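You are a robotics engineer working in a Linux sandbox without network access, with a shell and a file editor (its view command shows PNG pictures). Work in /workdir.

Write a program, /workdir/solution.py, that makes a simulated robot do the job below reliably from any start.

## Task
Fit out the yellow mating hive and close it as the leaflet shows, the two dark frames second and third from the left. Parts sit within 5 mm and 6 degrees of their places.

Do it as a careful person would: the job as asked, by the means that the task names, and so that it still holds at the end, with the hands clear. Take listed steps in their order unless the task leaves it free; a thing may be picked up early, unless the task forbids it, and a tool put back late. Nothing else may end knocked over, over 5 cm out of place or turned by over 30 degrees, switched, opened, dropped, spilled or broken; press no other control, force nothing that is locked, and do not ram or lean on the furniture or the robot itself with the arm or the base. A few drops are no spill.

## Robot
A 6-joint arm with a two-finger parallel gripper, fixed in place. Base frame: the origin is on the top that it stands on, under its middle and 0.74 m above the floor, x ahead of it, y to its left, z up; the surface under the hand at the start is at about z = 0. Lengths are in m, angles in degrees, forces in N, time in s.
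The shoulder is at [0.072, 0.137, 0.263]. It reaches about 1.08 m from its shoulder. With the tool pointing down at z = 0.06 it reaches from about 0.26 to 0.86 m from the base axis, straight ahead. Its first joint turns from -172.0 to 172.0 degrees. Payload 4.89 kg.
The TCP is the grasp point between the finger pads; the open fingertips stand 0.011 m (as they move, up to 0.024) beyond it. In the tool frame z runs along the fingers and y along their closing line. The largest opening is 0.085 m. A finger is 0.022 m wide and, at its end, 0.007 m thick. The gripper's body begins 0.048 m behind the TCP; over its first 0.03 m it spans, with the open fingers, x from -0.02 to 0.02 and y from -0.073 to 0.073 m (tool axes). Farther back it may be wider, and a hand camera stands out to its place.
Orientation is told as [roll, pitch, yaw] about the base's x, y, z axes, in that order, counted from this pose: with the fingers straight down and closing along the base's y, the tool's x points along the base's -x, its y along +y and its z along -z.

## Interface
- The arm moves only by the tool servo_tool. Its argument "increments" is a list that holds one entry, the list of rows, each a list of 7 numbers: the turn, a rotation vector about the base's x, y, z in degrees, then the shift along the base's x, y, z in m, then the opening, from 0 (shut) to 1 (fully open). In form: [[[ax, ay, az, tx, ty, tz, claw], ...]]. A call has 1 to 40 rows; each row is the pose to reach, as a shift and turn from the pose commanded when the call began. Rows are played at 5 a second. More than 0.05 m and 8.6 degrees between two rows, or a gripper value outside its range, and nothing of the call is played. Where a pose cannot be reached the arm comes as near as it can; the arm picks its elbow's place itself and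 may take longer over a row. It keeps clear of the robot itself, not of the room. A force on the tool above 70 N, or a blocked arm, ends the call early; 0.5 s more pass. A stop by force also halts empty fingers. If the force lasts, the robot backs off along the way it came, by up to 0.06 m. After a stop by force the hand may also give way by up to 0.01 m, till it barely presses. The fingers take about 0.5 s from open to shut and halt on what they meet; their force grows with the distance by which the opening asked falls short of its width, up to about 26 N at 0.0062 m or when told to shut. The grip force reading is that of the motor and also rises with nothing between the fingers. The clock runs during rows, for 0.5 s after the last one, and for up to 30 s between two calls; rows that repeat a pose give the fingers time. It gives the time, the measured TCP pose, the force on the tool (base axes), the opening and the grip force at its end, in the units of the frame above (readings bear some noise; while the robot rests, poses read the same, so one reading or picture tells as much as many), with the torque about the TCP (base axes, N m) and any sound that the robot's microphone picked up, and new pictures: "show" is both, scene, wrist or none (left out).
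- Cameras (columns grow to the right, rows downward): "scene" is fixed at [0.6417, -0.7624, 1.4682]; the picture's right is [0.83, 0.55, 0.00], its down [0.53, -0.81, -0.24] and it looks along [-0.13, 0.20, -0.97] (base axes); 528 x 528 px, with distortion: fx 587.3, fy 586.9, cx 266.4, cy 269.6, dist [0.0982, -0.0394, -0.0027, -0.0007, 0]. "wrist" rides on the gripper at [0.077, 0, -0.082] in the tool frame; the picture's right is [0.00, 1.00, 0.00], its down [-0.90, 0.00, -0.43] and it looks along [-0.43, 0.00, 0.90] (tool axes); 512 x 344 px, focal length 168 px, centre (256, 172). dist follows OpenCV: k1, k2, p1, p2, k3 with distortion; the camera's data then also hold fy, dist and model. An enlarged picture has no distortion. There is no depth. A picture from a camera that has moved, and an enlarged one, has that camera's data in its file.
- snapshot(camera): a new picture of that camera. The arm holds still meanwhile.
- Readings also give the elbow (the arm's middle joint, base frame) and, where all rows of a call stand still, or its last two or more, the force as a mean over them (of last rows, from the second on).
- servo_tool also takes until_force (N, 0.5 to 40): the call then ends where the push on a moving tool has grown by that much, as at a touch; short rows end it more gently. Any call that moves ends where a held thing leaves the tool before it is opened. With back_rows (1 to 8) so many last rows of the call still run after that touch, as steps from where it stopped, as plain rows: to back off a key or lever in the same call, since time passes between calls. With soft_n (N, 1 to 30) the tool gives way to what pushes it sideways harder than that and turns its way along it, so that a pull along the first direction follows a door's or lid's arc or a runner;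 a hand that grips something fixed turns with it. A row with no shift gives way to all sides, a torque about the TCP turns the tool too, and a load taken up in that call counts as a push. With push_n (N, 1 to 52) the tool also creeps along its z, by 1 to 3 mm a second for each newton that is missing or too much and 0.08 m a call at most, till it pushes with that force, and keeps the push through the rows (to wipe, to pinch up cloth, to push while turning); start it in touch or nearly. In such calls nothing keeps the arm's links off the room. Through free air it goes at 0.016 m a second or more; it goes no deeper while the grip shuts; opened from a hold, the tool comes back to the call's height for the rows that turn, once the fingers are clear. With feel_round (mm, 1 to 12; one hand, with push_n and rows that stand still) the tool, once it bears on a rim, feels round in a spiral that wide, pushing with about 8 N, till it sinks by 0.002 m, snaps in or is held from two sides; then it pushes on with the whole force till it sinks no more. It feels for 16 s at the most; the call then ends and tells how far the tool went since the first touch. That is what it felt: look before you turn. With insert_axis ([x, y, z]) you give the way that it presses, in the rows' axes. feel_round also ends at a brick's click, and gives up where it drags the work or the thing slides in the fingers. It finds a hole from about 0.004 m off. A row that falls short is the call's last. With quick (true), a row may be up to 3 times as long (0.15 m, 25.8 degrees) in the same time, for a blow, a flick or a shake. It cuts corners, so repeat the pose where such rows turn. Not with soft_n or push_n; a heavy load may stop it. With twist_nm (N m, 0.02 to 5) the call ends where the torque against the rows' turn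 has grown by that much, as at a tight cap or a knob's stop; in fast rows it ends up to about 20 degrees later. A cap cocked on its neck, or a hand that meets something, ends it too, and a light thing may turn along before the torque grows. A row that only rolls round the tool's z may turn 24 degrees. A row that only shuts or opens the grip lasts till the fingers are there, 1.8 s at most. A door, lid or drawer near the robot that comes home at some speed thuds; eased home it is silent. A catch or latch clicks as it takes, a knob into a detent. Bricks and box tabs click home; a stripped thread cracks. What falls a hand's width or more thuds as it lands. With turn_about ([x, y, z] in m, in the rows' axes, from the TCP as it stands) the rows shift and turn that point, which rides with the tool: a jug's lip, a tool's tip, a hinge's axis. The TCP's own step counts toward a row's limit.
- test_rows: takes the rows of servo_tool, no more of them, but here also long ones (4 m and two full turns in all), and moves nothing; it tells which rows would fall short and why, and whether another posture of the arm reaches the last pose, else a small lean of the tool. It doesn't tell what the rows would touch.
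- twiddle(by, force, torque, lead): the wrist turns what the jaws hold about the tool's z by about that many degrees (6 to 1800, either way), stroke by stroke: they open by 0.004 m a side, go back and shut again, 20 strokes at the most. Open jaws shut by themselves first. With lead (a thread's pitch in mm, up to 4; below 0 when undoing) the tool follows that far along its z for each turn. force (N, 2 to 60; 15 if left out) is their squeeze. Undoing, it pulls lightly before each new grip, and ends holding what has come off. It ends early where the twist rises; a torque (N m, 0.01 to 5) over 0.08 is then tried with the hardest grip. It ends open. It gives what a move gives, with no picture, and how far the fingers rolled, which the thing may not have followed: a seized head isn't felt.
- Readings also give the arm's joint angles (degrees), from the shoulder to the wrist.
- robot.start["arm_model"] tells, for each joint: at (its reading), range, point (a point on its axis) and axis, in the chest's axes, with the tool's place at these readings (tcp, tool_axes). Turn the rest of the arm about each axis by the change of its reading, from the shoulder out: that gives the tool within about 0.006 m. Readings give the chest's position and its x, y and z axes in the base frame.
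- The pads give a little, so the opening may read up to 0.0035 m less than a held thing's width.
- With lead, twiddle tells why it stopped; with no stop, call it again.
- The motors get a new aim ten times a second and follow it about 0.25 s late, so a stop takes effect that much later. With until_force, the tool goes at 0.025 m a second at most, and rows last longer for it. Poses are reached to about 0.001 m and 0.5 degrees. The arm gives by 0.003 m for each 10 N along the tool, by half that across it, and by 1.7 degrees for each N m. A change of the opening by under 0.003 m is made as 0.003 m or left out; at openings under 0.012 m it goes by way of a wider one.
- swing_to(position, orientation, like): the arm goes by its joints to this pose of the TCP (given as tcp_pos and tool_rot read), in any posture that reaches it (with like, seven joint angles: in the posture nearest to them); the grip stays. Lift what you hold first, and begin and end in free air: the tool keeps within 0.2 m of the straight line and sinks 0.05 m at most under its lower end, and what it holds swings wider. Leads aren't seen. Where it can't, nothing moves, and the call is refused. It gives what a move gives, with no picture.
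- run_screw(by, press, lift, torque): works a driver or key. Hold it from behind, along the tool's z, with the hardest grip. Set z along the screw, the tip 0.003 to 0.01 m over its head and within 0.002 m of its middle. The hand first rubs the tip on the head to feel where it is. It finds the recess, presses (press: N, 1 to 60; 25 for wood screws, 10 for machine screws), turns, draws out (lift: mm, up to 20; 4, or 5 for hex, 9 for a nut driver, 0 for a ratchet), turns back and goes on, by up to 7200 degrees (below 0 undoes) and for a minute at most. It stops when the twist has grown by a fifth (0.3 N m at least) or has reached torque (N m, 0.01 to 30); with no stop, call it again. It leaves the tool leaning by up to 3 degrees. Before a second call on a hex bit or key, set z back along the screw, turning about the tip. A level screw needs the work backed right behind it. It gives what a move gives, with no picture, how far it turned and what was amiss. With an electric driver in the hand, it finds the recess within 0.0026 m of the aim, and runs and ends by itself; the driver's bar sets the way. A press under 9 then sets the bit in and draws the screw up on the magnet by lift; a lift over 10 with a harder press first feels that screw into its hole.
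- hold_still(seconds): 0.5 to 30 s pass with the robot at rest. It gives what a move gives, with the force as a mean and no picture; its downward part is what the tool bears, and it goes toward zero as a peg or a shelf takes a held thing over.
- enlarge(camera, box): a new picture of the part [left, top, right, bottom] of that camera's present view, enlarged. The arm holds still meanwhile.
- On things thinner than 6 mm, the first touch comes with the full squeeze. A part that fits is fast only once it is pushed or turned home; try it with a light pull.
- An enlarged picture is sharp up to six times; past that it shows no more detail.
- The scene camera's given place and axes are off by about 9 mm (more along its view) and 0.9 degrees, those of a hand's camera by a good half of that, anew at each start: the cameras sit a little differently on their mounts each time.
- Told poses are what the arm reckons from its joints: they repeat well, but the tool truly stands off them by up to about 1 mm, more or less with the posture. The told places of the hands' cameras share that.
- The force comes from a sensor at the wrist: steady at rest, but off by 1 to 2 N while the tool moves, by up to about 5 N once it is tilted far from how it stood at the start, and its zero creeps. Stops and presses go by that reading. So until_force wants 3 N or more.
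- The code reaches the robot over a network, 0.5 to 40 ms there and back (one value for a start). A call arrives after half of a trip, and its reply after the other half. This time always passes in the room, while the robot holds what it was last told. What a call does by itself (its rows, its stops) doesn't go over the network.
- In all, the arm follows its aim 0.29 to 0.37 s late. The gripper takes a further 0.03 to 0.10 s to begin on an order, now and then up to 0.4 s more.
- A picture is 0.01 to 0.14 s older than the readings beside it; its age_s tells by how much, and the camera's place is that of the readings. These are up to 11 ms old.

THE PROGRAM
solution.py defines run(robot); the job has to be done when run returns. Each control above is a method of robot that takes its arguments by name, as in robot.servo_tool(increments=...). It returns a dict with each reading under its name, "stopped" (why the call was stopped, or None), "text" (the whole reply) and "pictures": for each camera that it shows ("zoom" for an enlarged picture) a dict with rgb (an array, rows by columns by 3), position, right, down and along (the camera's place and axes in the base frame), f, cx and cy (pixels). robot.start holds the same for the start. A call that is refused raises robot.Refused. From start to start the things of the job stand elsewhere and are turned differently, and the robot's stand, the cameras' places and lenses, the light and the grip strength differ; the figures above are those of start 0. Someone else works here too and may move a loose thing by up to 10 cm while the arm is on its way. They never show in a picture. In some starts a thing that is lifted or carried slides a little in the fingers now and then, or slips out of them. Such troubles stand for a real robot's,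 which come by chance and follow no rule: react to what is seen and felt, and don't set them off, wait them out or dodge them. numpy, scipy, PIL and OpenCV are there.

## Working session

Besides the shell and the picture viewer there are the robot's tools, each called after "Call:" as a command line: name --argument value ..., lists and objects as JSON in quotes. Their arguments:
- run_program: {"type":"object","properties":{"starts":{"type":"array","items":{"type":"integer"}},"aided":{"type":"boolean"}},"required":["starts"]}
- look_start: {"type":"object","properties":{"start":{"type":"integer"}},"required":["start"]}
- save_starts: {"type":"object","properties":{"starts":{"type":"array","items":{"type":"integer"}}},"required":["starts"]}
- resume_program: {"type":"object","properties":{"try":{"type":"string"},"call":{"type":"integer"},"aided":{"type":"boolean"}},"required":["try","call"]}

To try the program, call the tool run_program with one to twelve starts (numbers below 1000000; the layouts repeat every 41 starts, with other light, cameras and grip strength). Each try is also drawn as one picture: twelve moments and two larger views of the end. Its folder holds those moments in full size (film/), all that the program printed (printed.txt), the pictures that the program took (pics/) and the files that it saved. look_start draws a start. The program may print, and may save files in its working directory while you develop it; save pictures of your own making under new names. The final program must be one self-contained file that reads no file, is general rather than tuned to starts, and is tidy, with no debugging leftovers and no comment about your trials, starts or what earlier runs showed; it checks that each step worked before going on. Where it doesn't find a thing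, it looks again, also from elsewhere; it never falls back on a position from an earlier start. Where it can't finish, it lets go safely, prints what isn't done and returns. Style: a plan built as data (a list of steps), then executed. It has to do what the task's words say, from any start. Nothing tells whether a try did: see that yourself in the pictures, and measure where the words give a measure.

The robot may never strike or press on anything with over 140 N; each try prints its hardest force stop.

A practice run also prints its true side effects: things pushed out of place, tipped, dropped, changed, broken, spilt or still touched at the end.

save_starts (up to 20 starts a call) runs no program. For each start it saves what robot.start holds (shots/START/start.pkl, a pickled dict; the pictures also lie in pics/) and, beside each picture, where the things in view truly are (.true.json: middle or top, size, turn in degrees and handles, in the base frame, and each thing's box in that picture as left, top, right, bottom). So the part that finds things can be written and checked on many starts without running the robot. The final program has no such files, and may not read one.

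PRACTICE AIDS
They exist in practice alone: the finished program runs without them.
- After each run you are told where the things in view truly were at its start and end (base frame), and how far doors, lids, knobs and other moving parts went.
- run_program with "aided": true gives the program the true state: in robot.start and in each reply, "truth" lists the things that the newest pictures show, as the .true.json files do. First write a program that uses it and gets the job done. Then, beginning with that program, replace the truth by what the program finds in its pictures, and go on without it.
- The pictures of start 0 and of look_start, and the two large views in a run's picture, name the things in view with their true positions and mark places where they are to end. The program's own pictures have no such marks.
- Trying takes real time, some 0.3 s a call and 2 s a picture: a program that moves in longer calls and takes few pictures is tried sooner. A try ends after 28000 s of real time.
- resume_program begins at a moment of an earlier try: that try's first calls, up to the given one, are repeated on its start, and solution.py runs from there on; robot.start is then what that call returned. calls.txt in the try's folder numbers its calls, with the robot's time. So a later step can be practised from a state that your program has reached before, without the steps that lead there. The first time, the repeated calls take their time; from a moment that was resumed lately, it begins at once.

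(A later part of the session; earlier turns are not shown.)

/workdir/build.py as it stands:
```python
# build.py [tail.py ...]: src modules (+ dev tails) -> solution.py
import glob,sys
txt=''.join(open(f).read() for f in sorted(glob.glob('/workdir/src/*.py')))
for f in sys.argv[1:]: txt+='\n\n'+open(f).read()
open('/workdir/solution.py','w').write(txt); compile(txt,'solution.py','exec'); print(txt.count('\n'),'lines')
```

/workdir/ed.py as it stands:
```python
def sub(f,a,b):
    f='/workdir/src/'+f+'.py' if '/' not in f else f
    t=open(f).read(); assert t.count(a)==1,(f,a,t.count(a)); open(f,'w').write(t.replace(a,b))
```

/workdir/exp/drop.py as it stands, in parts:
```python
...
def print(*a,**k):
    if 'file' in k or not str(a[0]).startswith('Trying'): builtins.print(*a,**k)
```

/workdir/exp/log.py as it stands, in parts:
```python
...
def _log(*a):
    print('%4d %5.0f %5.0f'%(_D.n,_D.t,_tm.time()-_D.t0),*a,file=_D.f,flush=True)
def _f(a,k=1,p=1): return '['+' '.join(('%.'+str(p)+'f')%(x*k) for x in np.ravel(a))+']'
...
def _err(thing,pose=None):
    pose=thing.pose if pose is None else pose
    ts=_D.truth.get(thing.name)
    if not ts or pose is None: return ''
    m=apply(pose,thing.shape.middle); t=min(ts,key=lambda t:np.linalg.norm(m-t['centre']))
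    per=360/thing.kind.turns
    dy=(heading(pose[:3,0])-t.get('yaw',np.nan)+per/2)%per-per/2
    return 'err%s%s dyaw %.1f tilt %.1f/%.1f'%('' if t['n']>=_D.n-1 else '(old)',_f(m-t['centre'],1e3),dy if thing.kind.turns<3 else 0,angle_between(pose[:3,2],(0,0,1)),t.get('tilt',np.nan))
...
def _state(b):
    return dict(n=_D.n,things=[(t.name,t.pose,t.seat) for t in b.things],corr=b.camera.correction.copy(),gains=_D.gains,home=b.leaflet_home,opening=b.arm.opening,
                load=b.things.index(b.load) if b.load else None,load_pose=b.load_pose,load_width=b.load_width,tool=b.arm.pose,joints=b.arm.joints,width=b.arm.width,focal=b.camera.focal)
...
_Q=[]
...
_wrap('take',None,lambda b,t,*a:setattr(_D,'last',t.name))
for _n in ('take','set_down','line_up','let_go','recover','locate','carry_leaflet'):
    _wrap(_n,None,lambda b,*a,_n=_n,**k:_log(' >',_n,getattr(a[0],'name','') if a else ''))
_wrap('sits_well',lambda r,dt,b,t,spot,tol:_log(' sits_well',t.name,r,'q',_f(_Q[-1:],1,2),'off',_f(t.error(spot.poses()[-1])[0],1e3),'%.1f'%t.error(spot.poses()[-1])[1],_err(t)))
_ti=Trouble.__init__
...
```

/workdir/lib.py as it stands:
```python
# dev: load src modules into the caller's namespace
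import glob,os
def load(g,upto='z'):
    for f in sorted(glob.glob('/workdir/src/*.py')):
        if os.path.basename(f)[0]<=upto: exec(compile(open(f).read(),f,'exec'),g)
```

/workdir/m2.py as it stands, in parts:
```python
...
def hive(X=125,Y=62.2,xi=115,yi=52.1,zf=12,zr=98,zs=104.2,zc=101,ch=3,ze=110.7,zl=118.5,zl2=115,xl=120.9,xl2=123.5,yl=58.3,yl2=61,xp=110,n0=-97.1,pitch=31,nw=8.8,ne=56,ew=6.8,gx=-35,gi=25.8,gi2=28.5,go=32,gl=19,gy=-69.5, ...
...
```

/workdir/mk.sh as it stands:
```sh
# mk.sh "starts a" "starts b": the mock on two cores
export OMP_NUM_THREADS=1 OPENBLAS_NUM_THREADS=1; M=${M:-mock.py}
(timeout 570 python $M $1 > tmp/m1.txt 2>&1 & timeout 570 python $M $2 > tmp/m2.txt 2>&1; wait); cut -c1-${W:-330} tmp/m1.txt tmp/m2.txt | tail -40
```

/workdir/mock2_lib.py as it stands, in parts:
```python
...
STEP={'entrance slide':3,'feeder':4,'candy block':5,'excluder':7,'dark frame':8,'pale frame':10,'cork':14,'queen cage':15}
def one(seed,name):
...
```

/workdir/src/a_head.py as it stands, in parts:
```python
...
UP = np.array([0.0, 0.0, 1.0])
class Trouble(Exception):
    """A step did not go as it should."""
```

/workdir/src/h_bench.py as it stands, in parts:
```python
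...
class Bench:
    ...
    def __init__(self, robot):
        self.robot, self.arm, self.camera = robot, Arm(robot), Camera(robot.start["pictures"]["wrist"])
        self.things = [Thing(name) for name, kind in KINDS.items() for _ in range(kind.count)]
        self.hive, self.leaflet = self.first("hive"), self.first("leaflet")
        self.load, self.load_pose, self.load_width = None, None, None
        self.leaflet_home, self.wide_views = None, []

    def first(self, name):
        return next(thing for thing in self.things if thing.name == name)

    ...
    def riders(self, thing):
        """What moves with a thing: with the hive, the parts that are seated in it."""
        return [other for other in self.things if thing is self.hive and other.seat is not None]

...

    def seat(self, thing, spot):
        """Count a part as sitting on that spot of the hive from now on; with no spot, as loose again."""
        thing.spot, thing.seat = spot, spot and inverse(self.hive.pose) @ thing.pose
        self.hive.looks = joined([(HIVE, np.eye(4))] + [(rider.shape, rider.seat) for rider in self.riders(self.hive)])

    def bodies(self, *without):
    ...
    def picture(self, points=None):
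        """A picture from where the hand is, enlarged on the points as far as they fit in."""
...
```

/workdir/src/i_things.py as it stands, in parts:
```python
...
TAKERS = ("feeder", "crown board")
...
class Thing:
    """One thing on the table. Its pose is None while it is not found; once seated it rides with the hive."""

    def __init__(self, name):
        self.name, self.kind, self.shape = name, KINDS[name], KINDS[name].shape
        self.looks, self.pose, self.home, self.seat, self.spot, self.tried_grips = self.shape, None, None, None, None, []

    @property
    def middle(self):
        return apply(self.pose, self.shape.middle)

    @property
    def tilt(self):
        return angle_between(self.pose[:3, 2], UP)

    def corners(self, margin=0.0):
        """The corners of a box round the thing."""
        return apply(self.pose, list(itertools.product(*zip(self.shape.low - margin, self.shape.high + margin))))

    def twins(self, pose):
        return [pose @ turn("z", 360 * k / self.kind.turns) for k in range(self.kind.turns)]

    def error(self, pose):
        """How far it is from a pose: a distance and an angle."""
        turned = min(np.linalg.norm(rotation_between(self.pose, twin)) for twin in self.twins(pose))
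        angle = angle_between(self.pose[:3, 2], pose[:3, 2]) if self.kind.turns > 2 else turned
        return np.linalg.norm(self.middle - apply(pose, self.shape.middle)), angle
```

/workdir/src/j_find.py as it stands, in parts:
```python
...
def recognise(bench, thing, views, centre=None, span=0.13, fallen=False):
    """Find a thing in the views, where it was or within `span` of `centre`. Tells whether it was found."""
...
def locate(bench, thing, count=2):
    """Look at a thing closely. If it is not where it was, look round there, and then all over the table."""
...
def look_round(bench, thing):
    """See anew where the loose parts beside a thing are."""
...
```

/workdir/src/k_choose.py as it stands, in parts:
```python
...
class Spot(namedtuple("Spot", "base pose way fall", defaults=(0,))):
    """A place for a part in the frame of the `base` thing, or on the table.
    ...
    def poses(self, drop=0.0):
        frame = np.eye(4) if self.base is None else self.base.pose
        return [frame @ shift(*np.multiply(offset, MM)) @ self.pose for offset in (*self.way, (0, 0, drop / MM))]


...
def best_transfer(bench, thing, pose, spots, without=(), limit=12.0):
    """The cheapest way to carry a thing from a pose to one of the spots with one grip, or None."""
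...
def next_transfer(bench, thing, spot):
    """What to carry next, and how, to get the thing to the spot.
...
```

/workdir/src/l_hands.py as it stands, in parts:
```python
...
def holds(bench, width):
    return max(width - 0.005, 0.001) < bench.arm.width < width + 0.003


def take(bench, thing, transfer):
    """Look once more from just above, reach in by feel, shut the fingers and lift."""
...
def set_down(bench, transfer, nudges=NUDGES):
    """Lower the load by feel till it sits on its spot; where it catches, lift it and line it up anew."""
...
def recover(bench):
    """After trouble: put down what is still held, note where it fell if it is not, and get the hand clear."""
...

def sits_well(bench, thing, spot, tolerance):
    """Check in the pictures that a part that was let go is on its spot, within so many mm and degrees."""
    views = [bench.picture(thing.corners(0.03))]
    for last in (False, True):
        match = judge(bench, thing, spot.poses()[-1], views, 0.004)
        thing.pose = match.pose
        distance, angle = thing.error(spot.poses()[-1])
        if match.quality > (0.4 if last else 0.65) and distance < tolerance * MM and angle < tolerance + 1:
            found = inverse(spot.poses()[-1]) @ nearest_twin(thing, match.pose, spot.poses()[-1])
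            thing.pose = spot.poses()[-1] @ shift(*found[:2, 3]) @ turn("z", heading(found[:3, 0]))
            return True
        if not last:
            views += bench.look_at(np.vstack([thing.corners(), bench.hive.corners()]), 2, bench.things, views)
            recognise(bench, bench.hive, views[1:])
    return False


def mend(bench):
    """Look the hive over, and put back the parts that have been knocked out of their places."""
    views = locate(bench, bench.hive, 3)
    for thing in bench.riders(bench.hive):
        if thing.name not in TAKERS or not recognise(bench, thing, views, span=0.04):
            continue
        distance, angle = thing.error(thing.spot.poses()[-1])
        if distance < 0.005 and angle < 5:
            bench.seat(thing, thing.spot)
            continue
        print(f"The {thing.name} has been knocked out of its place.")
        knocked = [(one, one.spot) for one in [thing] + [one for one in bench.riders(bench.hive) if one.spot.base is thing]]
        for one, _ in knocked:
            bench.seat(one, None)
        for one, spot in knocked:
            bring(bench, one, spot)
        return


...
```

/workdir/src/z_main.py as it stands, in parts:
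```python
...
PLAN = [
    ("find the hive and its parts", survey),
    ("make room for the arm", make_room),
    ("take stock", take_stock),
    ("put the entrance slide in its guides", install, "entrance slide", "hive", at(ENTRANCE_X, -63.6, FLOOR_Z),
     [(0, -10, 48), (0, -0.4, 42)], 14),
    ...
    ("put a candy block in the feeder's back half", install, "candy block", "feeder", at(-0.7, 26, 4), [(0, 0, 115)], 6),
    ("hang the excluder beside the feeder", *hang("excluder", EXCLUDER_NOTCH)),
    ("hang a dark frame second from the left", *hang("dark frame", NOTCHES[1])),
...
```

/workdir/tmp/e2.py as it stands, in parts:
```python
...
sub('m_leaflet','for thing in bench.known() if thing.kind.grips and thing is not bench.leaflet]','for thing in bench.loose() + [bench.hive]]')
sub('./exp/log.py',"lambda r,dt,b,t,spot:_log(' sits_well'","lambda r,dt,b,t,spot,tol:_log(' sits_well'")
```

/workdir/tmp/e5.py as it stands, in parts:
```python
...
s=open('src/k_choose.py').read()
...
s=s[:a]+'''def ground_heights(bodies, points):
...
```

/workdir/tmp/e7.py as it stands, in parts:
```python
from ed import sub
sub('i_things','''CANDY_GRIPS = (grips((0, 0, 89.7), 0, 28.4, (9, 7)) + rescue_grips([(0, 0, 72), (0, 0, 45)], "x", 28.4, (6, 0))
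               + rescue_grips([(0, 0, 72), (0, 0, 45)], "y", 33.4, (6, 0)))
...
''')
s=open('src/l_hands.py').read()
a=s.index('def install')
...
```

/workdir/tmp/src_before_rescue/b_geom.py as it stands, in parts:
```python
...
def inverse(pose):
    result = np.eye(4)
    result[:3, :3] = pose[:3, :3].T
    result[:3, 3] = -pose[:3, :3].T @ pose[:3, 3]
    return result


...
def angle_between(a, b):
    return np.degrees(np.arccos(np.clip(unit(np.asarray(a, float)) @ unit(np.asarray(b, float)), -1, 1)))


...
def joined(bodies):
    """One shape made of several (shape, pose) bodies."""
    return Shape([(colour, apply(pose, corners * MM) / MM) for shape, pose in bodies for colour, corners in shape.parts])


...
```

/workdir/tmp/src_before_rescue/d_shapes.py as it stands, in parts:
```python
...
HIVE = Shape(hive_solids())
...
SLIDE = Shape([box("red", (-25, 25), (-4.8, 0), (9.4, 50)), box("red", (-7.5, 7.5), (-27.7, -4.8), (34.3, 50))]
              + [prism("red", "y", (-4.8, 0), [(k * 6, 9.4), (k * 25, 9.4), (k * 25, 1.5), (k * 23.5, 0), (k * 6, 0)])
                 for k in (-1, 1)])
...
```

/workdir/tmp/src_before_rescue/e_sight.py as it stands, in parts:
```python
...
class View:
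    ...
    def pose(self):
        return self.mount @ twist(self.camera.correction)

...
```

```bash
cd /workdir && cat ed.py && cat mock.py mock2.py mock2_lib.py dv.py | cut -c1-220
```

```text
def sub(f,a,b):
    f='/workdir/src/'+f+'.py' if '/' not in f else f
    t=open(f).read(); assert t.count(a)==1,(f,a,t.count(a)); open(f,'w').write(t.replace(a,b))
# mock.py N...: the whole program on a kinematic stand-in, with sight replaced by the truth
from dv import *
import dv
G=dv.__dict__; import builtins; print=builtins.print
KNOWN={10:(302,313,46),13:(316,329,43),15:(287,359,41),24:(300,397,45),4:(310,320,44),22:(295,265,45)}
class Mock:
    class Refused(Exception): pass
    def __init__(s,st): s.start=st; s.q=np.delete(st['joint angles'],2); s.T=Arm(s).pose; s.w=0.085; s.t=0; s.hold=0; s.n=0; s.pics=0; s.top=0; s.bench=None
    def reply(s):
        return {'tcp_pos':s.T[:3,3].copy(),'tool_rot':Rotation.from_matrix((s.T@DOWN)[:3,:3]).as_euler('xyz',degrees=True),'grip_width':s.w,'joint angles':np.insert(s.q,2,0),'stopped':None,'text':'','ft_force':np.zeros(3
    def servo_tool(s,increments,**g):
        R=np.array(increments[0]); assert 1<=len(R)<=40; T0=s.T; s.n+=1
        for r in R:
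            T=T0.copy(); T[:3,:3]=Rotation.from_rotvec(r[:3],degrees=True).as_matrix()@T0[:3,:3]; T[:3,3]+=r[3:6]
            assert np.linalg.norm((T-s.T)[:3,3])<=0.05 and np.linalg.norm(rotation_between(s.T,T))<=8.6,'row too long'
            q=joints_for(T)
            if q is None: print('[unreachable row]',end='')
            elif s.q[4]>0:
                if np.abs(q-s.q).max()>25: print('[jump %.0f]'%np.abs(q-s.q).max(),end='')
                s.q=q
            s.T=T; s.t+=0.2
            b=s.bench
            if b and b.load: s.top=max(s.top,apply(T@b.load_pose,b.load.shape.corners)[:,2].min())
        s.w=max(R[-1,6]*0.085,s.hold if R[-1,6]==0 else 0); s.t+=0.5
        return s.reply()
    def swing_to(s,position,orientation,like): s.q=np.delete(like,2); s.T=tool_pose(s.q); return s.reply()
    def snapshot(s,**k):
        E=s.T@CAMERA_IN_TOOL; s.pics+=1; p=dict(rgb=np.zeros((344,512,3),np.uint8),f=168,cx=256,cy=172,position=E[:3,3],right=E[:3,0],down=E[:3,1],along=E[:3,2])
        return dict(pictures=dict(wrist=p,zoom=p))
    enlarge=snapshot
O={k:G[k] for k in('set_down','take','let_go','next_transfer','carry_leaflet')}
def play(s,change=None,steps=None):
    tb=truth_bench(s); rb=Mock(pickle.load(open(f'shots/{s}/start.pkl','rb'))); b=rb.bench=Bench(rb); t0=time.time()
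    for n,T in pickle.load(open('tmp/furn.pkl','rb'))[s].items(): tb.first(n).pose=shift(*T[:2,3])@turn('z',heading(T[:3,0]))
    rack=tb.first('frame rack'); ex=tb.first('excluder').pose; H=[t.middle for t in tb.known() if t.name in HANGING]
    rack.pose=shift(*np.mean(H,0)[:2])@turn('z',heading(ex[:3,0]))
    if apply(inverse(rack.pose),tb.first('roof').middle)[1]>0: rack.pose=rack.pose@turn('z',180)
    TR={t:u.pose for t,u in zip(b.things,tb.things)}
    if change: change(b,TR)
    def rec(bench,thing,views,*a,**k):
        if TR[thing] is None or not views: return False
        bench.settle(thing,TR[thing]); return True
    def take(bench,thing,tr): rb.hold=tr.grip.width; rb.top=0; O['take'](bench,thing,tr)
    def let_go(bench):
        th=bench.load; O['let_go'](bench); TR[th]=th.pose
        if rb.top>0.2: print('[high %.0f]'%(rb.top*1e3),end='')
    def sd(bench,tr):
        th=bench.load; O['set_down'](bench,tr); TR[th]=th.pose
    def nt(bench,thing,spot):
        t=time.time(); c,tr=O['next_transfer'](bench,thing,spot); sl=lambda T:angle_between(T[:3,2],(0,0,-1))
        if tr.drop or tr.cost>3 or tr.spot.way is not spot.way or time.time()-t>8: print('%s%s %.1f(%d,%d,o%d%s)%s'%(c.name[:3],'' if tr.spot.way is spot.way else '*' if tr.spot.base else '#',tr.cost,sl(c.pose@tr.grip.po
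        return c,tr
    def cl(bench,target):
        rb.hold=0.003; T=bench.leaflet.pose; TR[bench.leaflet]=target; d=inverse(T)@target; print('L(%.0f,%.0f,%.0f)'%(*d[:2,3]*1e3,heading(d[:3,0])),end=' '); O['carry_leaflet'](bench,target)
    G.update(set_down=sd,print=lambda *a,**k:print(*[str(x)[:70] for x in a],end='|'),recognise=rec,take=take,let_go=let_go,next_transfer=nt,carry_leaflet=cl,study_load=lambda *a:0,calibrate=lambda *a:0,find_rack=lambda 
             judge=lambda bench,thing,pose,*a:Match(nearest_twin(thing,TR[thing],pose),1.0))
    Camera.balance=lambda *a:0
    print(s,end=': ',flush=True)
    ok=execute(b,PLAN if steps is None else steps(b,TR)); ok2=execute(b,TIDY_UP)
    print('OK' if ok and ok2 else 'FAIL','robot %.0fs calls %d pics %d cpu %.0fs'%(rb.t,rb.n,rb.pics,time.time()-t0),flush=True)
if __name__=='__main__':
    for s in map(int,sys.argv[1:]): play(s)
# mock2.py seed...: one part lies fallen somewhere between its home and the hive
from mock import *
import mock
STEP={'entrance slide':3,'feeder':4,'candy block':5,'excluder':7,'dark frame':8,'pale frame':10,'cork':14,'queen cage':15}
def one(seed,name):
    rng=np.random.default_rng(seed); s=int(rng.choice([2,3,4,5,6,7,10,11,12,13,14,15,0,8]))
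    def steps(b,TR):
        def prepare(b):
            for st in PLAN[3:STEP[name]]:
                t=[t for t in b.things if t.name==st[2] and t.seat is None][0]; t.pose=TR[t]=b.first(st[3]).pose@st[4]; b.seat(t)
            t=[t for t in b.things if t.name==name and t.seat is None][0]
            room=Room(b.bodies(t))
            atts=list(t.kind.lying)+([turn('x',180)] if name in('cork','queen cage','entrance slide') else [])+([turn('y',90)] if 'slide' in name else [])
            for _ in range(500):
                k=rng.integers(len(atts)); p=(t.middle+rng.uniform()*(b.hive.middle-t.middle))[:2]+rng.normal(0,0.04,2)
                z=ground_heights(room.bodies,[p])[0]
                P=shift(*p,z+0.0002)@turn('z',rng.uniform(0,360))@resting(t.shape,atts[k])
                if z<0.014 and room.gap_to(t.shape,P)>0: break
            t.pose=TR[t]=handiest(t,P); print(name,'att',k,'at',(p*1e3).round(),'z %.0f'%(z*1e3),end=' ')
            for o in b.things:
                if o.name==name and o is not t and o.seat is None: o.seat=np.eye(4)
        return PLAN[:3]+[('prep',prepare),PLAN[STEP[name]]]
    play(s,None,steps)
for a in sys.argv[1:]:
    one(int(a),list(STEP)[int(a)%8])
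# mock2.py seed...: one part lies fallen somewhere between its home and the hive
from mock import *
import mock
STEP={'entrance slide':3,'feeder':4,'candy block':5,'excluder':7,'dark frame':8,'pale frame':10,'cork':14,'queen cage':15}
def one(seed,name):
    rng=np.random.default_rng(seed); s=int(rng.choice([2,3,4,5,6,7,10,11,12,13,14,15,0,8]))
    def steps(b,TR):
        def prepare(b):
            for st in PLAN[3:STEP[name]]:
                t=[t for t in b.things if t.name==st[2] and t.seat is None][0]; t.pose=TR[t]=b.first(st[3]).pose@st[4]; b.seat(t)
            t=[t for t in b.things if t.name==name and t.seat is None][0]
            room=Room(b.bodies(t))
            atts=list(t.kind.lying)+([turn('x',180)] if name in('cork','queen cage','entrance slide') else [])+([turn('y',90)] if 'slide' in name else [])
            for _ in range(500):
                k=rng.integers(len(atts)); p=(t.middle+rng.uniform()*(b.hive.middle-t.middle))[:2]+rng.normal(0,0.04,2)
                z=ground_heights(room.bodies,[p])[0]
                P=shift(*p,z+0.0002)@turn('z',rng.uniform(0,360))@resting(t.shape,atts[k])
                if z<0.014 and room.gap_to(t.shape,P)>0: break
            t.pose=TR[t]=handiest(t,P); print(name,'att',k,'at',(p*1e3).round(),'z %.0f'%(z*1e3),end=' ')
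            for o in b.things:
                if o.name==name and o is not t and o.seat is None: o.seat=np.eye(4)
        return PLAN[:3]+[('prep',prepare),PLAN[STEP[name]]]
    play(s,None,steps)
# dev helpers on top of src
import lib,pickle,glob,json,time,sys; lib.load(globals())
from mont import mont
np.set_printoptions(precision=3,suppress=True,linewidth=160)
NAMES={'mating hive body':HIVE,'pale wax frame':PALE_FRAME,'dark comb frame':DARK_FRAME,'bee candy block':CANDY,'entrance slide':SLIDE,'hive feeder':FEEDER,'queen excluder':EXCLUDER,'crown board':CROWN,'queen cage':CAGE,
def tpose(t):
    sh=NAMES[t['name']]
    return shift(*t['centre'])@turn('z',t['yaw'])@turn('x',t['tilt'] if 'slide' in t['name'] else 0)@shift(*-sh.middle)
def tool(l):
    T=shift(*l['tcp']); T[:3,:3]=Rotation.from_euler('xyz',l['rot'],degrees=True).as_matrix()@np.diag([-1.,1,-1]); return T
def getviews(s,cam):
    L=pickle.load(open(f'runs/007_start{s}/log.pkl','rb'))
    V=[]
    for l in L[2:]:
        v=View(l['pic'],cam,[(hand(l['width']),tool(l))]); v.tag=l['tag']; v.truth=l['truth']; V.append(v)
    cam.balance(V[:3])
    tr=[t for t in L[0]['truth'] if t['name'] in NAMES]
    for l in L[1:]:
        for n in NAMES:
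            a=[t for t in l['truth'] if t['name']==n]
            if len(a)>sum(t['name']==n for t in tr): tr=[t for t in tr if t['name']!=n]+a
    return V,tr
def overlay(v,bodies,k=2,crop=None):
    im=cv2.resize(v.rgb,None,fx=k,fy=k,interpolation=cv2.INTER_CUBIC)
    for i,(sh,T) in enumerate(bodies):
        P=visible_edges(v,sh,T,[b for j,b in enumerate(bodies) if j!=i])[0]
        for q in v.project(apply(T,P)): cv2.circle(im,tuple(np.round(((q+0.5)*k-0.5)*8).astype(int)),7,(0,255,255),-1,cv2.LINE_AA,3)
    return im
def labels(v,bodies,st=2):
    U,W=np.meshgrid(np.arange(0,v.size[0],st),np.arange(0,v.size[1],st)); px=np.column_stack([U.ravel(),W.ravel()])
    rays=unit(np.column_stack([(px-v.centre)/v.focal,np.ones(len(px))]))@v.pose[:3,:3].T; o=v.pose[:3,3]
    best=np.full(len(px),np.inf); lab=np.full(len(px),-1); who=np.full(len(px),-1); up=np.zeros(len(px))
    for i,(sh,T) in enumerate(list(bodies)+v.foreground):
        near=np.where(np.linalg.norm(np.cross(rays,apply(T,sh.middle)-o),axis=1)<sh.radius)[0]
        for a in range(0,len(near),5000):
            n=near[a:a+5000]; r,f=sh.cast(apply(inverse(T),o),rays[n]@T[:3,:3]); ok=r<best[n]
            best[n[ok]]=r[ok]; lab[n[ok]]=sh.colours[f[ok]]; who[n[ok]]=i; up[n[ok]]=sh.planes[f[ok],:3]@T[2,:3]
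    G=o+rays*(-o[2]/np.minimum(rays[:,2],-1e-6))[:,None]
    return lab.reshape(U.shape),who.reshape(U.shape),up.reshape(U.shape),G.reshape(*U.shape,3),v.rgb[::st,::st]
import re
def survey(s,run='011'):
    L,tr=pickle.load(open(f'runs/{run}_start{s}/log.pkl','rb')); cam=Camera(L[0]["pic"])
    V=[View(l['pic'],cam,[(hand(0.085),l['tool']),(STAND,np.eye(4)),(UPPER_LIMB,arm_frames(l['q'])[1])]) for l in L]; cam.balance(V)
    return V,[t for t in tr if t['name'] in NAMES],L
KN={'mating hive body':'hive','pale wax frame':'pale frame','dark comb frame':'dark frame','bee candy block':'candy block','entrance slide':'entrance slide','hive feeder':'feeder','queen excluder':'excluder','crown board
def truth_bench(s):
    st=pickle.load(open(f'shots/{s}/start.pkl','rb'))
    class Rb: start=st
    b=Bench(Rb()); T=json.load(open(glob.glob(f'shots/{s}/pics/*scene.true.json')[0])); T=T if isinstance(T,list) else T['things']
    for t in T:
        if t['name'] in KN:
            th=[x for x in b.things if x.name==KN[t['name']] and x.pose is None][0]; th.pose=tpose(t)
    ex=b.first('excluder').pose; b.first('frame rack').pose=shift(*ex[:2,3])@turn('z',heading(ex[:3,0]))@shift(0.0225)
    # board: guess from the parts that stand on it
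    on=[x.middle[:2] for x in b.things if x.name in('feeder','candy block','queen cage','crown board')]
    a=45 if s not in(0,8) else 0
    b.first('parts board').pose=shift(*(np.mean(on,0)+[0.02,0]))@turn('z',a); b.first('parts board').shape=Shape([box("dark", (-149, 149), (-159.6, 159.6), (0, 8))])
    return b
_runs={}
def runlog(run):
    if run not in _runs: _runs[run]=pickle.load(open(f'runs/{run}/log.pkl','rb'))
    return _runs[run]
def bench_of(S):
    class Rb: start=dict(pictures=dict(wrist=dict(rgb=np.zeros((344,512,3)),f=S['focal'])),grip_width=S['width'],tcp_pos=[0,0,0],tool_rot=[0,0,0],**{'joint angles':np.insert(S['joints'],2,0)})
    b=Bench(Rb()); b.arm.pose=S['tool']; b.arm.opening=S['opening']
    for n,p,s in S['things']:
        t=[t for t in b.things if t.name==n and not hasattr(t,'_set')][0]; t._set=1; t.pose,t.seat=p,s
    b.hive.looks=joined([(HIVE,np.eye(4))]+[(t.shape,t.seat) for t in b.things if t.seat is not None])
    b.camera.correction=S['corr'].copy()
    if S['gains'] is not None: b.camera.palette=make_palette(S['gains'])
    b.load=None if S['load'] is None else b.things[S['load']]; b.load_pose,b.load_width=S['load_pose'],S['load_width']; b.leaflet_home=S['home']
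    return b
def replay(run,ids):
    """bench at the last of these pictures, and the views"""
    L=runlog(run)[0]; b=bench_of(L[ids[-1]]['state']); V=[]
    for i in ids:
        l=L[i]; S=l['state']; fg=[(hand(S['opening'] if S['load'] is None else max(S['width'],0)),S['tool'])]
        if S['load'] is not None: fg.append((KINDS[S['things'][S['load']][0]].shape,S['tool']@S['load_pose']))
        m=l['mount']; v=View(dict(rgb=cv2.imdecode(l['png'],1),f=l['f'],cx=l['centre'][0]+.5,cy=l['centre'][1]+.5,position=m[:3,3],right=m[:3,0],down=m[:3,1],along=m[:3,2]),b.camera,fg+[(STAND,np.eye(4)),(UPPER_LIMB,arm_
        v.truth=l['truth']; v.id=i; V.append(v)
    return b,V
def sheet(ims,cols=3,out='tmp/a.png'):
    ims=list(ims); ims+=[np.zeros_like(ims[0])]*(-len(ims)%cols)
    cv2.imwrite(out,np.vstack([np.hstack(ims[i:i+cols]) for i in range(0,len(ims),cols)])[:,:,::-1])
```

```bash
cd /workdir && cat > tmp/e8.py <<'EOF'
from ed import sub
t=open('src/l_hands.py').read()
i=t.index('def mend(bench):')
t=t[:i]+'''def look_hive_over(bench):
    """A feeder or crown board that has been knocked out of its place counts as loose again, with what it holds."""
    views = locate(bench, bench.hive, 3)
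    for taker in [thing for thing in bench.riders(bench.hive) if thing.name in TAKERS][:1]:
        if recognise(bench, taker, views, span=0.04):
            distance, angle = taker.error(taker.spot.poses()[-1])
            if distance < 0.005 and angle < 5:
                bench.seat(taker)
            else:
                print(f"The {taker.name} has been knocked out of its place.")
                bench.unseat([thing for thing in bench.called if taker in (thing, thing.spot.base)])


def advance(bench, thing, tolerance):
    """Make one move that brings a part nearer to its spot, and seat it once it is there."""
    if thing.error(thing.spot.poses()[-1])[0] < 0.006 and sits_well(bench, thing, tolerance):
        bench.seat(thing)
        return
    carried, transfer = next_transfer(bench, thing, thing.spot)
    if carried is not thing:
        locate(bench, carried)
    take(bench, carried, transfer)
    set_down(bench, transfer)
    if carried is thing and transfer.spot.way is thing.spot.way and sits_well(bench, thing, 4):
        bench.seat(thing)


def fit_in(bench):
    """Bring the parts that are due to their spots, trying again after trouble."""
    troubles, tries = [], itertools.count()
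    while bench.due():
        if next(tries) == 12:
            raise Trouble(f"the {bench.due()[0].name} does not stay in its place")
        try:
            if troubles:
                look_hive_over(bench)
                look_round(bench, bench.due()[-1])
            for thing in bench.due()[::-1]:
                locate(bench, thing, 2 + (thing.shape is SLIDE))
            advance(bench, bench.due()[0], min(5, 3 + len(troubles)))
        except Trouble as trouble:
            recover(bench)
            troubles.append(str(trouble))
            if troubles.count(str(trouble)) == 4:
                raise
            print(f"Trying again: {trouble}.")


def install(bench, name, base, pose, way, fall=0):
    """Bring the handiest part of that name to its place."""
    spot = Spot(bench.first(base), pose, way, fall)
    loose = [thing for thing in bench.loose() if thing.name == name]
    costs = [getattr(len(loose) > 1 and best_transfer(bench, one, one.pose, [spot]), "cost", np.inf) for one in loose]
    bench.called.append(loose[np.argmin(costs)])
    bench.called[-1].spot = spot
    fit_in(bench)


def inspect(bench):
    look_hive_over(bench)
    fit_in(bench)
'''
open('src/l_hands.py','w').write(t)
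sub('l_hands','''def sits_well(bench, thing, spot, tolerance):
    """Check in the pictures that a part that was let go is on its spot, within so many mm and degrees."""
    views = [bench.picture(thing.corners(0.03))]''','''def sits_well(bench, thing, tolerance):
    """Check in the pictures that a part that was let go is on its spot, within so many mm and degrees."""
    spot, views = thing.spot, [bench.picture(thing.corners(0.03))]''')
sub('h_bench','''    def seat(self, thing, spot):
        """Count a part as sitting on that spot of the hive from now on; with no spot, as loose again."""
        thing.spot, thing.seat = spot, spot and inverse(self.hive.pose) @ thing.pose
        self.hive.looks = joined([(HIVE, np.eye(4))] + [(rider.shape, rider.seat) for rider in self.riders(self.hive)])
''','''    def due(self):
        """The parts that the plan has called for and that are not seated, in its order."""
        return [thing for thing in self.called if thing.seat is None]

    def seat(self, thing):
        """Count a part as sitting in the hive from now on."""
        thing.seat = inverse(self.hive.pose) @ thing.pose
        self.redraw_hive()

    def unseat(self, things):
        for thing in things:
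            thing.seat = None
        self.redraw_hive()

    def redraw_hive(self):
        self.hive.looks = joined([(HIVE, np.eye(4))] + [(rider.shape, rider.seat) for rider in self.riders(self.hive)])
''')
sub('h_bench','self.leaflet_home, self.wide_views = None, []','self.leaflet_home, self.wide_views, self.called = None, [], []')
sub('i_things','''    @property
    def tilt(self):
        return angle_between(self.pose[:3, 2], UP)

''','')
sub('z_main','''    ("hang the excluder beside''','''    ("see that the feeder has kept its place", inspect),
    ("hang the excluder beside''')
sub('exp/log.py',"lambda r,dt,b,t,spot,tol:_log(' sits_well',t.name,r,'q',_f(_Q[-1:],1,2),'off',_f(t.error(spot.poses()[-1])[0],1e3),'%.1f'%t.error(spot.poses()[-1])[1],_err(t))","lambda r,dt,b,t,tol:_log(' sits_well',t.name,r,'q',_f(_Q[-1:],1,2),'off',_f(t.error(t.spot.poses()[-1])[0],1e3),'%.1f'%t.error(t.spot.poses()[-1])[1],_err(t))")
sub('exp/log.py',"things=[(t.name,t.pose,t.seat) for t in b.things],","things=[(t.name,t.pose,t.seat) for t in b.things],homes=[t.home for t in b.things],called=[b.things.index(t) for t in b.called],")
sub('exp/log.py',"        b.hive.looks=joined([(HIVE,np.eye(4))]+[(t.shape,t.seat) for t in b.things if t.seat is not None])\n","""        for t,h in zip(b.things,S['homes']): t.home=h
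        for i,st in zip(S['called'],[s for s in PLAN if s[1].__name__=='install']): b.things[i].spot=Spot(b.first(st[3]),*st[4:]); b.called.append(b.things[i])
        b.redraw_hive()
""")
sub('exp/log.py',"'recover','locate','carry_leaflet'","'recover','locate','carry_leaflet','look_hive_over'")
sub('./dv.py',"    b.camera.correction=S['corr'].copy()\n","""    b.camera.correction=S['corr'].copy()
    for t,h in zip(b.things,S.get('homes',[])): t.home=h
    for i,st in zip(S.get('called',[]),[s for s in PLAN if s[1].__name__=='install']): b.things[i].spot=Spot(b.first(st[3]),*st[4:]); b.called.append(b.things[i])
""")
for f in ('./mock2.py','./mock2_lib.py'):
    sub(f,"'excluder':7,'dark frame':8,'pale frame':10,'cork':14,'queen cage':15","'excluder':8,'dark frame':9,'pale frame':11,'cork':15,'queen cage':16")
    sub(f,"            for st in PLAN[3:STEP[name]]:\n","            for st in [s for s in PLAN[3:STEP[name]] if len(s)>2]:\n")
    sub(f,"b.seat(t)\n","t.spot=Spot(b.first(st[3]),*st[4:]); b.called.append(t); b.seat(t)\n")
    sub(f,"o.seat=np.eye(4)","o.seat=inverse(b.hive.pose)@o.pose")
EOF
PYTHONPATH=. python tmp/e8.py && grep -n "\.tilt" src/*.py; python build.py && W=330 bash mk.sh "0 1 17" "8 18 22"
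```

```text
1903 lines
0: L(0,0,-12) ent* 5.4(5,59,o12) can 4.1(0,0,o12,d6) can 6.1(11,11,o12,d6) exc 3.2(11,11,o7,d4) dar 6.6(31,31,o7,d4) pal 3.5(11,11,o12,d4) pal 2.4(11,11,o12,d2) pal# 3.7(31,31,o12) pal 2.5(11,11,o12,d2) [high 209]OK robot 724s calls 230 pics 120 cpu 33s
1: L(40,10,-20) can# 0.0(0,0,o12)43s ent* 2.7(28,30,o7) can 4.1(0,0,o12,d6) can 4.6(11,11,o12,d6) exc 2.6(0,0,o7,d4) dar 2.5(11,11,o7,d2) pal 3.5(11,11,o12,d4) pal 2.4(11,11,o12,d2) pal 2.5(11,11,o12,d2) [high 233][high 209]L(-34,-23,20) OK robot 761s calls 243 pics 127 cpu 87s
17: L(0,70,8) L(-10,10,-8) ent* 3.7(54,0,o7) can 4.1(0,0,o12,d6) can 4.1(0,0,o12,d6) exc 2.2(11,11,o7,d4) dar 2.5(11,11,o7,d2) pal 3.3(0,0,o12,d2) pal 2.3(11,11,o12,d2) pal 2.5(11,11,o12,d2) [high 209]L(11,-79,-0) OK robot 766s calls 247 pics 122 cpu 34s
8: L(0,0,-24) ent* 2.2(1,29,o12) can 4.0(0,0,o12,d6) can 4.0(0,0,o12,d6) exc 3.2(11,11,o7,d4) dar 4.5(21,21,o7,d4) pal 3.5(11,11,o12,d4) pal 2.4(11,11,o12,d2) pal 6.3(31,31,o12,d4) [high 209]L(0,0,24) OK robot 734s calls 233 pics 120 cpu 41s
18: L(90,80,-8) ent* 6.2(23,29,o7) can 4.0(0,0,o12,d6) can 4.1(0,0,o12,d6) exc 2.2(11,11,o7,d4) dar 2.5(11,11,o7,d2) pal 3.3(0,0,o12,d2) pal 2.3(11,11,o12,d2) pal 2.5(11,11,o12,d2) [high 210][high 209]L(-78,-92,8) OK robot 717s calls 226 pics 120 cpu 41s
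22: L(45,60,-12) can 4.0(0,0,o12,d6) can 4.1(0,0,o12,d6) exc 2.3(11,11,o7,d4) dar 2.5(11,11,o7,d2) pal 3.6(11,11,o12,d4) pal 2.4(11,11,o12,d2) pal 2.5(11,11,o12,d2) [high 209]L(-32,-68,12) OK robot 696s calls 217 pics 114 cpu 39s
```

```bash
cd /workdir && python build.py exp/log.py
```

```text
2003 lines
```

Call:
run_program --starts '[17,18,20,21,22,0]' --aided true

```text
start 17: the program ran to its end; ended at 1159 s after 464 calls; force stops 0; side effects: none; picture: runs/023_start17/film.png
truly, at the start (base frame, m): mating hive body middle [0.595, -0.09, 0.059], turned 60.0 degrees; pale wax frame middle [0.22, -0.323, 0.06], turned 46.0 degrees; dark comb frame middle [0.345, -0.193, 0.06], turned 46.0 degrees; dark comb frame middle [0.251, -0.291, 0.06], turned 46.0 degrees; pale wax frame middle [0.314, -0.226, 0.06], turned 46.0 degrees; pale wax frame middle [0.376, -0.161, 0.06], turned 46.0 degrees; bee candy block middle [0.805, 0.129, 0.053], turned 141.0 degrees; bee candy block middle [0.805, 0.238, 0.053], turned 143.0 degrees; entrance slide middle [0.695, 0.201, 0.014], turned -86.0 degrees; hive feeder middle [0.651, 0.127, 0.056], turned -120.0 degrees; queen excluder middle [0.283, -0.258, 0.057], turned 46.0 degrees; crown board middle [0.879, 0.076, 0.019], turned 45.0 degrees; queen cage middle [0.777, 0.285, 0.037], turned 28.0 degrees; feed hole cork middle [0.753, 0.376, 0.011], turned -37.0 degrees; hive roof middle [0.424, -0.363, 0.039], turned 46.0 degrees; mating hive leaflet middle [0.312, 0.271, 0.133], turned 36.0 degrees
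truly, at the end (base frame, m): mating hive body middle [0.595, -0.09, 0.059], turned 60.0 degrees; entrance slide middle [0.628, -0.15, 0.038], turned 60.0 degrees; hive roof middle [0.578, -0.081, 0.131], turned 59.0 degrees
Trying again: no way was found to take the candy block.
Trying again: the hand met something on its way to the roof.
Trying again: the hive is not where it was.
ALL DONE
calls 464 pics 166 robot s 1159 real s 1460

start 18: the program ran to its end; ended at 965 s after 386 calls; force stops 0; side effects: none; picture: runs/023_start18/film.png
truly, at the start (base frame, m): mating hive body middle [0.605, -0.1, 0.059], turned -85.0 degrees; pale wax frame middle [0.206, -0.329, 0.06], turned 44.0 degrees; dark comb frame middle [0.336, -0.204, 0.06], turned 44.0 degrees; dark comb frame middle [0.239, -0.298, 0.06], turned 44.0 degrees; pale wax frame middle [0.304, -0.235, 0.06], turned 44.0 degrees; pale wax frame middle [0.369, -0.173, 0.06], turned 44.0 degrees; bee candy block middle [0.771, 0.107, 0.053], turned -135.0 degrees; bee candy block middle [0.735, 0.192, 0.053], turned 94.0 degrees; entrance slide middle [0.786, 0.294, 0.014], turned 57.0 degrees; hive feeder middle [0.696, 0.093, 0.056], turned -119.0 degrees; queen excluder middle [0.271, -0.267, 0.057], turned 44.0 degrees; crown board middle [0.879, 0.076, 0.019], turned 45.0 degrees; queen cage middle [0.813, 0.231, 0.037], turned 160.0 degrees; feed hole cork middle [0.603, 0.249, 0.011], turned -3.0 degrees; hive roof middle [0.382, -0.403, 0.039], turned 53.0 degrees; mating hive leaflet middle [0.271, 0.237, 0.133], turned 56.0 degrees
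truly, at the end (base frame, m): mating hive body middle [0.606, -0.105, 0.059], turned -86.0 degrees; entrance slide middle [0.544, -0.074, 0.039], turned -86.0 degrees; hive roof middle [0.626, -0.105, 0.131], turned 94.0 degrees
Trying again: the candy block has moved.
ALL DONE
calls 386 pics 137 robot s 965 real s 1269

start 20: the program ran to its end; ended at 864 s after 338 calls; force stops 0; side effects: none; picture: runs/023_start20/film.png
truly, at the start (base frame, m): mating hive body middle [0.597, 0.027, 0.059], turned 135.0 degrees; pale wax frame middle [0.249, -0.292, 0.06], turned 44.0 degrees; dark comb frame middle [0.379, -0.167, 0.06], turned 44.0 degrees; dark comb frame middle [0.281, -0.26, 0.06], turned 44.0 degrees; pale wax frame middle [0.346, -0.198, 0.06], turned 44.0 degrees; pale wax frame middle [0.411, -0.136, 0.06], turned 44.0 degrees; bee candy block middle [0.768, 0.285, 0.053], turned 167.0 degrees; bee candy block middle [0.773, 0.093, 0.053], turned -48.0 degrees; entrance slide middle [0.879, 0.212, 0.032], turned 43.0 degrees; hive feeder middle [0.716, 0.159, 0.056], turned 43.0 degrees; queen excluder middle [0.314, -0.229, 0.057], turned 44.0 degrees; crown board middle [0.921, 0.101, 0.019], turned 43.0 degrees; queen cage middle [0.832, 0.143, 0.037], turned -163.0 degrees; feed hole cork middle [0.677, 0.356, 0.011], turned 68.0 degrees; hive roof middle [0.4, -0.391, 0.039], turned -129.0 degrees; mating hive leaflet middle [0.287, 0.249, 0.133], turned 52.0 degrees
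truly, at the end (base frame, m): mating hive body middle [0.597, 0.026, 0.059], turned 135.0 degrees; entrance slide middle [0.664, 0.043, 0.038], turned 135.0 degrees; hive roof middle [0.586, 0.013, 0.131], turned -45.0 degrees
ALL DONE
calls 338 pics 116 robot s 864 real s 1216

start 21: the program ran to its end; ended at 833 s after 339 calls; force stops 0; side effects: none; picture: runs/023_start21/film.png
truly, at the start (base frame, m): mating hive body middle [0.642, -0.069, 0.059], turned 106.0 degrees; pale wax frame middle [0.253, -0.281, 0.06], turned 48.0 degrees; dark comb frame middle [0.374, -0.149, 0.06], turned 48.0 degrees; dark comb frame middle [0.283, -0.248, 0.06], turned 48.0 degrees; pale wax frame middle [0.344, -0.182, 0.06], turned 48.0 degrees; pale wax frame middle [0.405, -0.116, 0.06], turned 48.0 degrees; bee candy block middle [0.731, 0.238, 0.053], turned 45.0 degrees; bee candy block middle [0.799, 0.161, 0.053], turned -159.0 degrees; entrance slide middle [0.868, 0.221, 0.032], turned 45.0 degrees; hive feeder middle [0.663, 0.197, 0.056], turned 66.0 degrees; queen excluder middle [0.313, -0.215, 0.057], turned 48.0 degrees; crown board middle [0.898, 0.088, 0.019], turned -142.0 degrees; queen cage middle [0.798, 0.256, 0.037], turned -47.0 degrees; feed hole cork middle [0.664, 0.342, 0.011], turned 147.0 degrees; hive roof middle [0.393, -0.364, 0.039], turned 45.0 degrees; mating hive leaflet middle [0.289, 0.265, 0.133], turned 52.0 degrees
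truly, at the end (base frame, m): mating hive body middle [0.641, -0.069, 0.059], turned 106.0 degrees; entrance slide middle [0.708, -0.086, 0.038], turned 106.0 degrees; hive roof middle [0.623, -0.075, 0.131], turned 106.0 degrees
ALL DONE
calls 339 pics 116 robot s 833 real s 1170

start 22: the program ran to its end; ended at 1001 s after 392 calls; force stops 0; side effects: none; picture: runs/023_start22/film.png
truly, at the start (base frame, m): mating hive body middle [0.605, -0.125, 0.059], turned -11.0 degrees; pale wax frame middle [0.221, -0.329, 0.06], turned 44.0 degrees; dark comb frame middle [0.35, -0.204, 0.06], turned 44.0 degrees; dark comb frame middle [0.253, -0.298, 0.06], turned 44.0 degrees; pale wax frame middle [0.318, -0.235, 0.06], turned 44.0 degrees; pale wax frame middle [0.382, -0.173, 0.06], turned 44.0 degrees; bee candy block middle [0.731, 0.287, 0.053], turned 49.0 degrees; bee candy block middle [0.748, 0.186, 0.053], turned 133.0 degrees; entrance slide middle [0.836, 0.194, 0.032], turned 42.0 degrees; hive feeder middle [0.673, 0.144, 0.056], turned 42.0 degrees; queen excluder middle [0.286, -0.267, 0.057], turned 44.0 degrees; crown board middle [0.877, 0.083, 0.019], turned 42.0 degrees; queen cage middle [0.752, 0.11, 0.037], turned -55.0 degrees; feed hole cork middle [0.801, 0.38, 0.013], turned 102.0 degrees; hive roof middle [0.382, -0.444, 0.038], turned 37.0 degrees; blue t-shirt middle [0.553, 0.587, 0.037], its own corners (two of the hem, then the upper outer ends) [[0.595, 0.607, 0.005], [0.559, 0.565, 0.005], [0.496, 0.504, 0.005], [0.548, 0.656, 0.005]], the middle of its top edge [0.53, 0.567, 0.061], 19% lying open
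truly, at the end (base frame, m): mating hive body middle [0.606, -0.125, 0.059], turned -11.0 degrees; hive roof middle [0.611, -0.108, 0.131], turned 169.0 degrees
Trying again: the arm was stopped on its way (stopped in row 14: the held thing left the tool; the commanded pose is now the measured one).
ALL DONE
calls 392 pics 136 robot s 1001 real s 1323

start 0: the program ran to its end; ended at 621 s after 237 calls; force stops 0; side effects: none; picture: runs/023_start0/film.png
truly, at the start (base frame, m): mating hive body middle [0.46, -0.33, 0.059], turned 0.0 degrees; pale wax frame middle [0.035, -0.322, 0.06], turned -5.0 degrees; dark comb frame middle [0.215, -0.337, 0.06], turned -5.0 degrees; dark comb frame middle [0.08, -0.326, 0.06], turned -5.0 degrees; pale wax frame middle [0.17, -0.334, 0.06], turned -5.0 degrees; pale wax frame middle [0.26, -0.341, 0.06], turned -5.0 degrees; bee candy block middle [0.842, -0.551, 0.053], turned 50.0 degrees; bee candy block middle [0.85, -0.267, 0.053], turned 89.0 degrees; entrance slide middle [0.859, -0.48, 0.014], turned 33.0 degrees; hive feeder middle [0.665, -0.348, 0.056], turned -157.0 degrees; queen excluder middle [0.125, -0.33, 0.057], turned -5.0 degrees; crown board middle [0.643, -0.524, 0.019], turned -161.0 degrees; queen cage middle [0.745, -0.295, 0.037], turned 34.0 degrees; feed hole cork middle [0.915, -0.357, 0.019], turned 179.0 degrees; hive roof middle [0.132, -0.506, 0.039], turned -5.0 degrees; mating hive leaflet middle [0.421, 0.024, 0.133], turned -12.0 degrees
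truly, at the end (base frame, m): mating hive body middle [0.461, -0.278, 0.059], turned -4.0 degrees; pale wax frame middle [0.035, -0.322, 0.06], turned -5.0 degrees; dark comb frame middle [0.215, -0.337, 0.06], turned -5.0 degrees; dark comb frame middle [0.08, -0.326, 0.06], turned -5.0 degrees; pale wax frame middle [0.17, -0.334, 0.06], turned -5.0 degrees; pale wax frame middle [0.26, -0.341, 0.06], turned -5.0 degrees; bee candy block middle [0.842, -0.551, 0.053], turned 50.0 degrees; bee candy block middle [0.85, -0.267, 0.053], turned 90.0 degrees; entrance slide middle [0.539, -0.373, 0.015], turned 134.0 degrees; hive feeder middle [0.665, -0.348, 0.056], turned -157.0 degrees; queen excluder middle [0.125, -0.33, 0.057], turned -5.0 degrees; crown board middle [0.643, -0.524, 0.019], turned -161.0 degrees; queen cage middle [0.745, -0.295, 0.037], turned 34.0 degrees; feed hole cork middle [0.915, -0.357, 0.019], turned 179.0 degrees; hive roof middle [0.132, -0.506, 0.039], turned -5.0 degrees
Trying again: the entrance slide would not go into its place.
Trying again: no way was found to take the entrance slide.
Trying again: no way was found to take the entrance slide.
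Trying again: no way was found to take the entrance slide.
Stopped: no way was found to take the entrance slide. Not done: put the entrance slide in its guides; stand the feeder at the right end; put a candy block in the feeder's front half; put a candy block in the feeder's back half; see that the feeder has kept its place; hang the excluder beside the feeder; hang a dark frame second from the left; hang a dark frame third from the left; hang a pale frame first from the left; hang a pale frame fourth from the left; hang a pale frame fifth from the left; lay the crown board on, its big hole over the feeder; put the cork in the big hole; hang the queen cage in the small hole; put the roof on.
calls 237 pics 100 robot s 621 real s 1002
```

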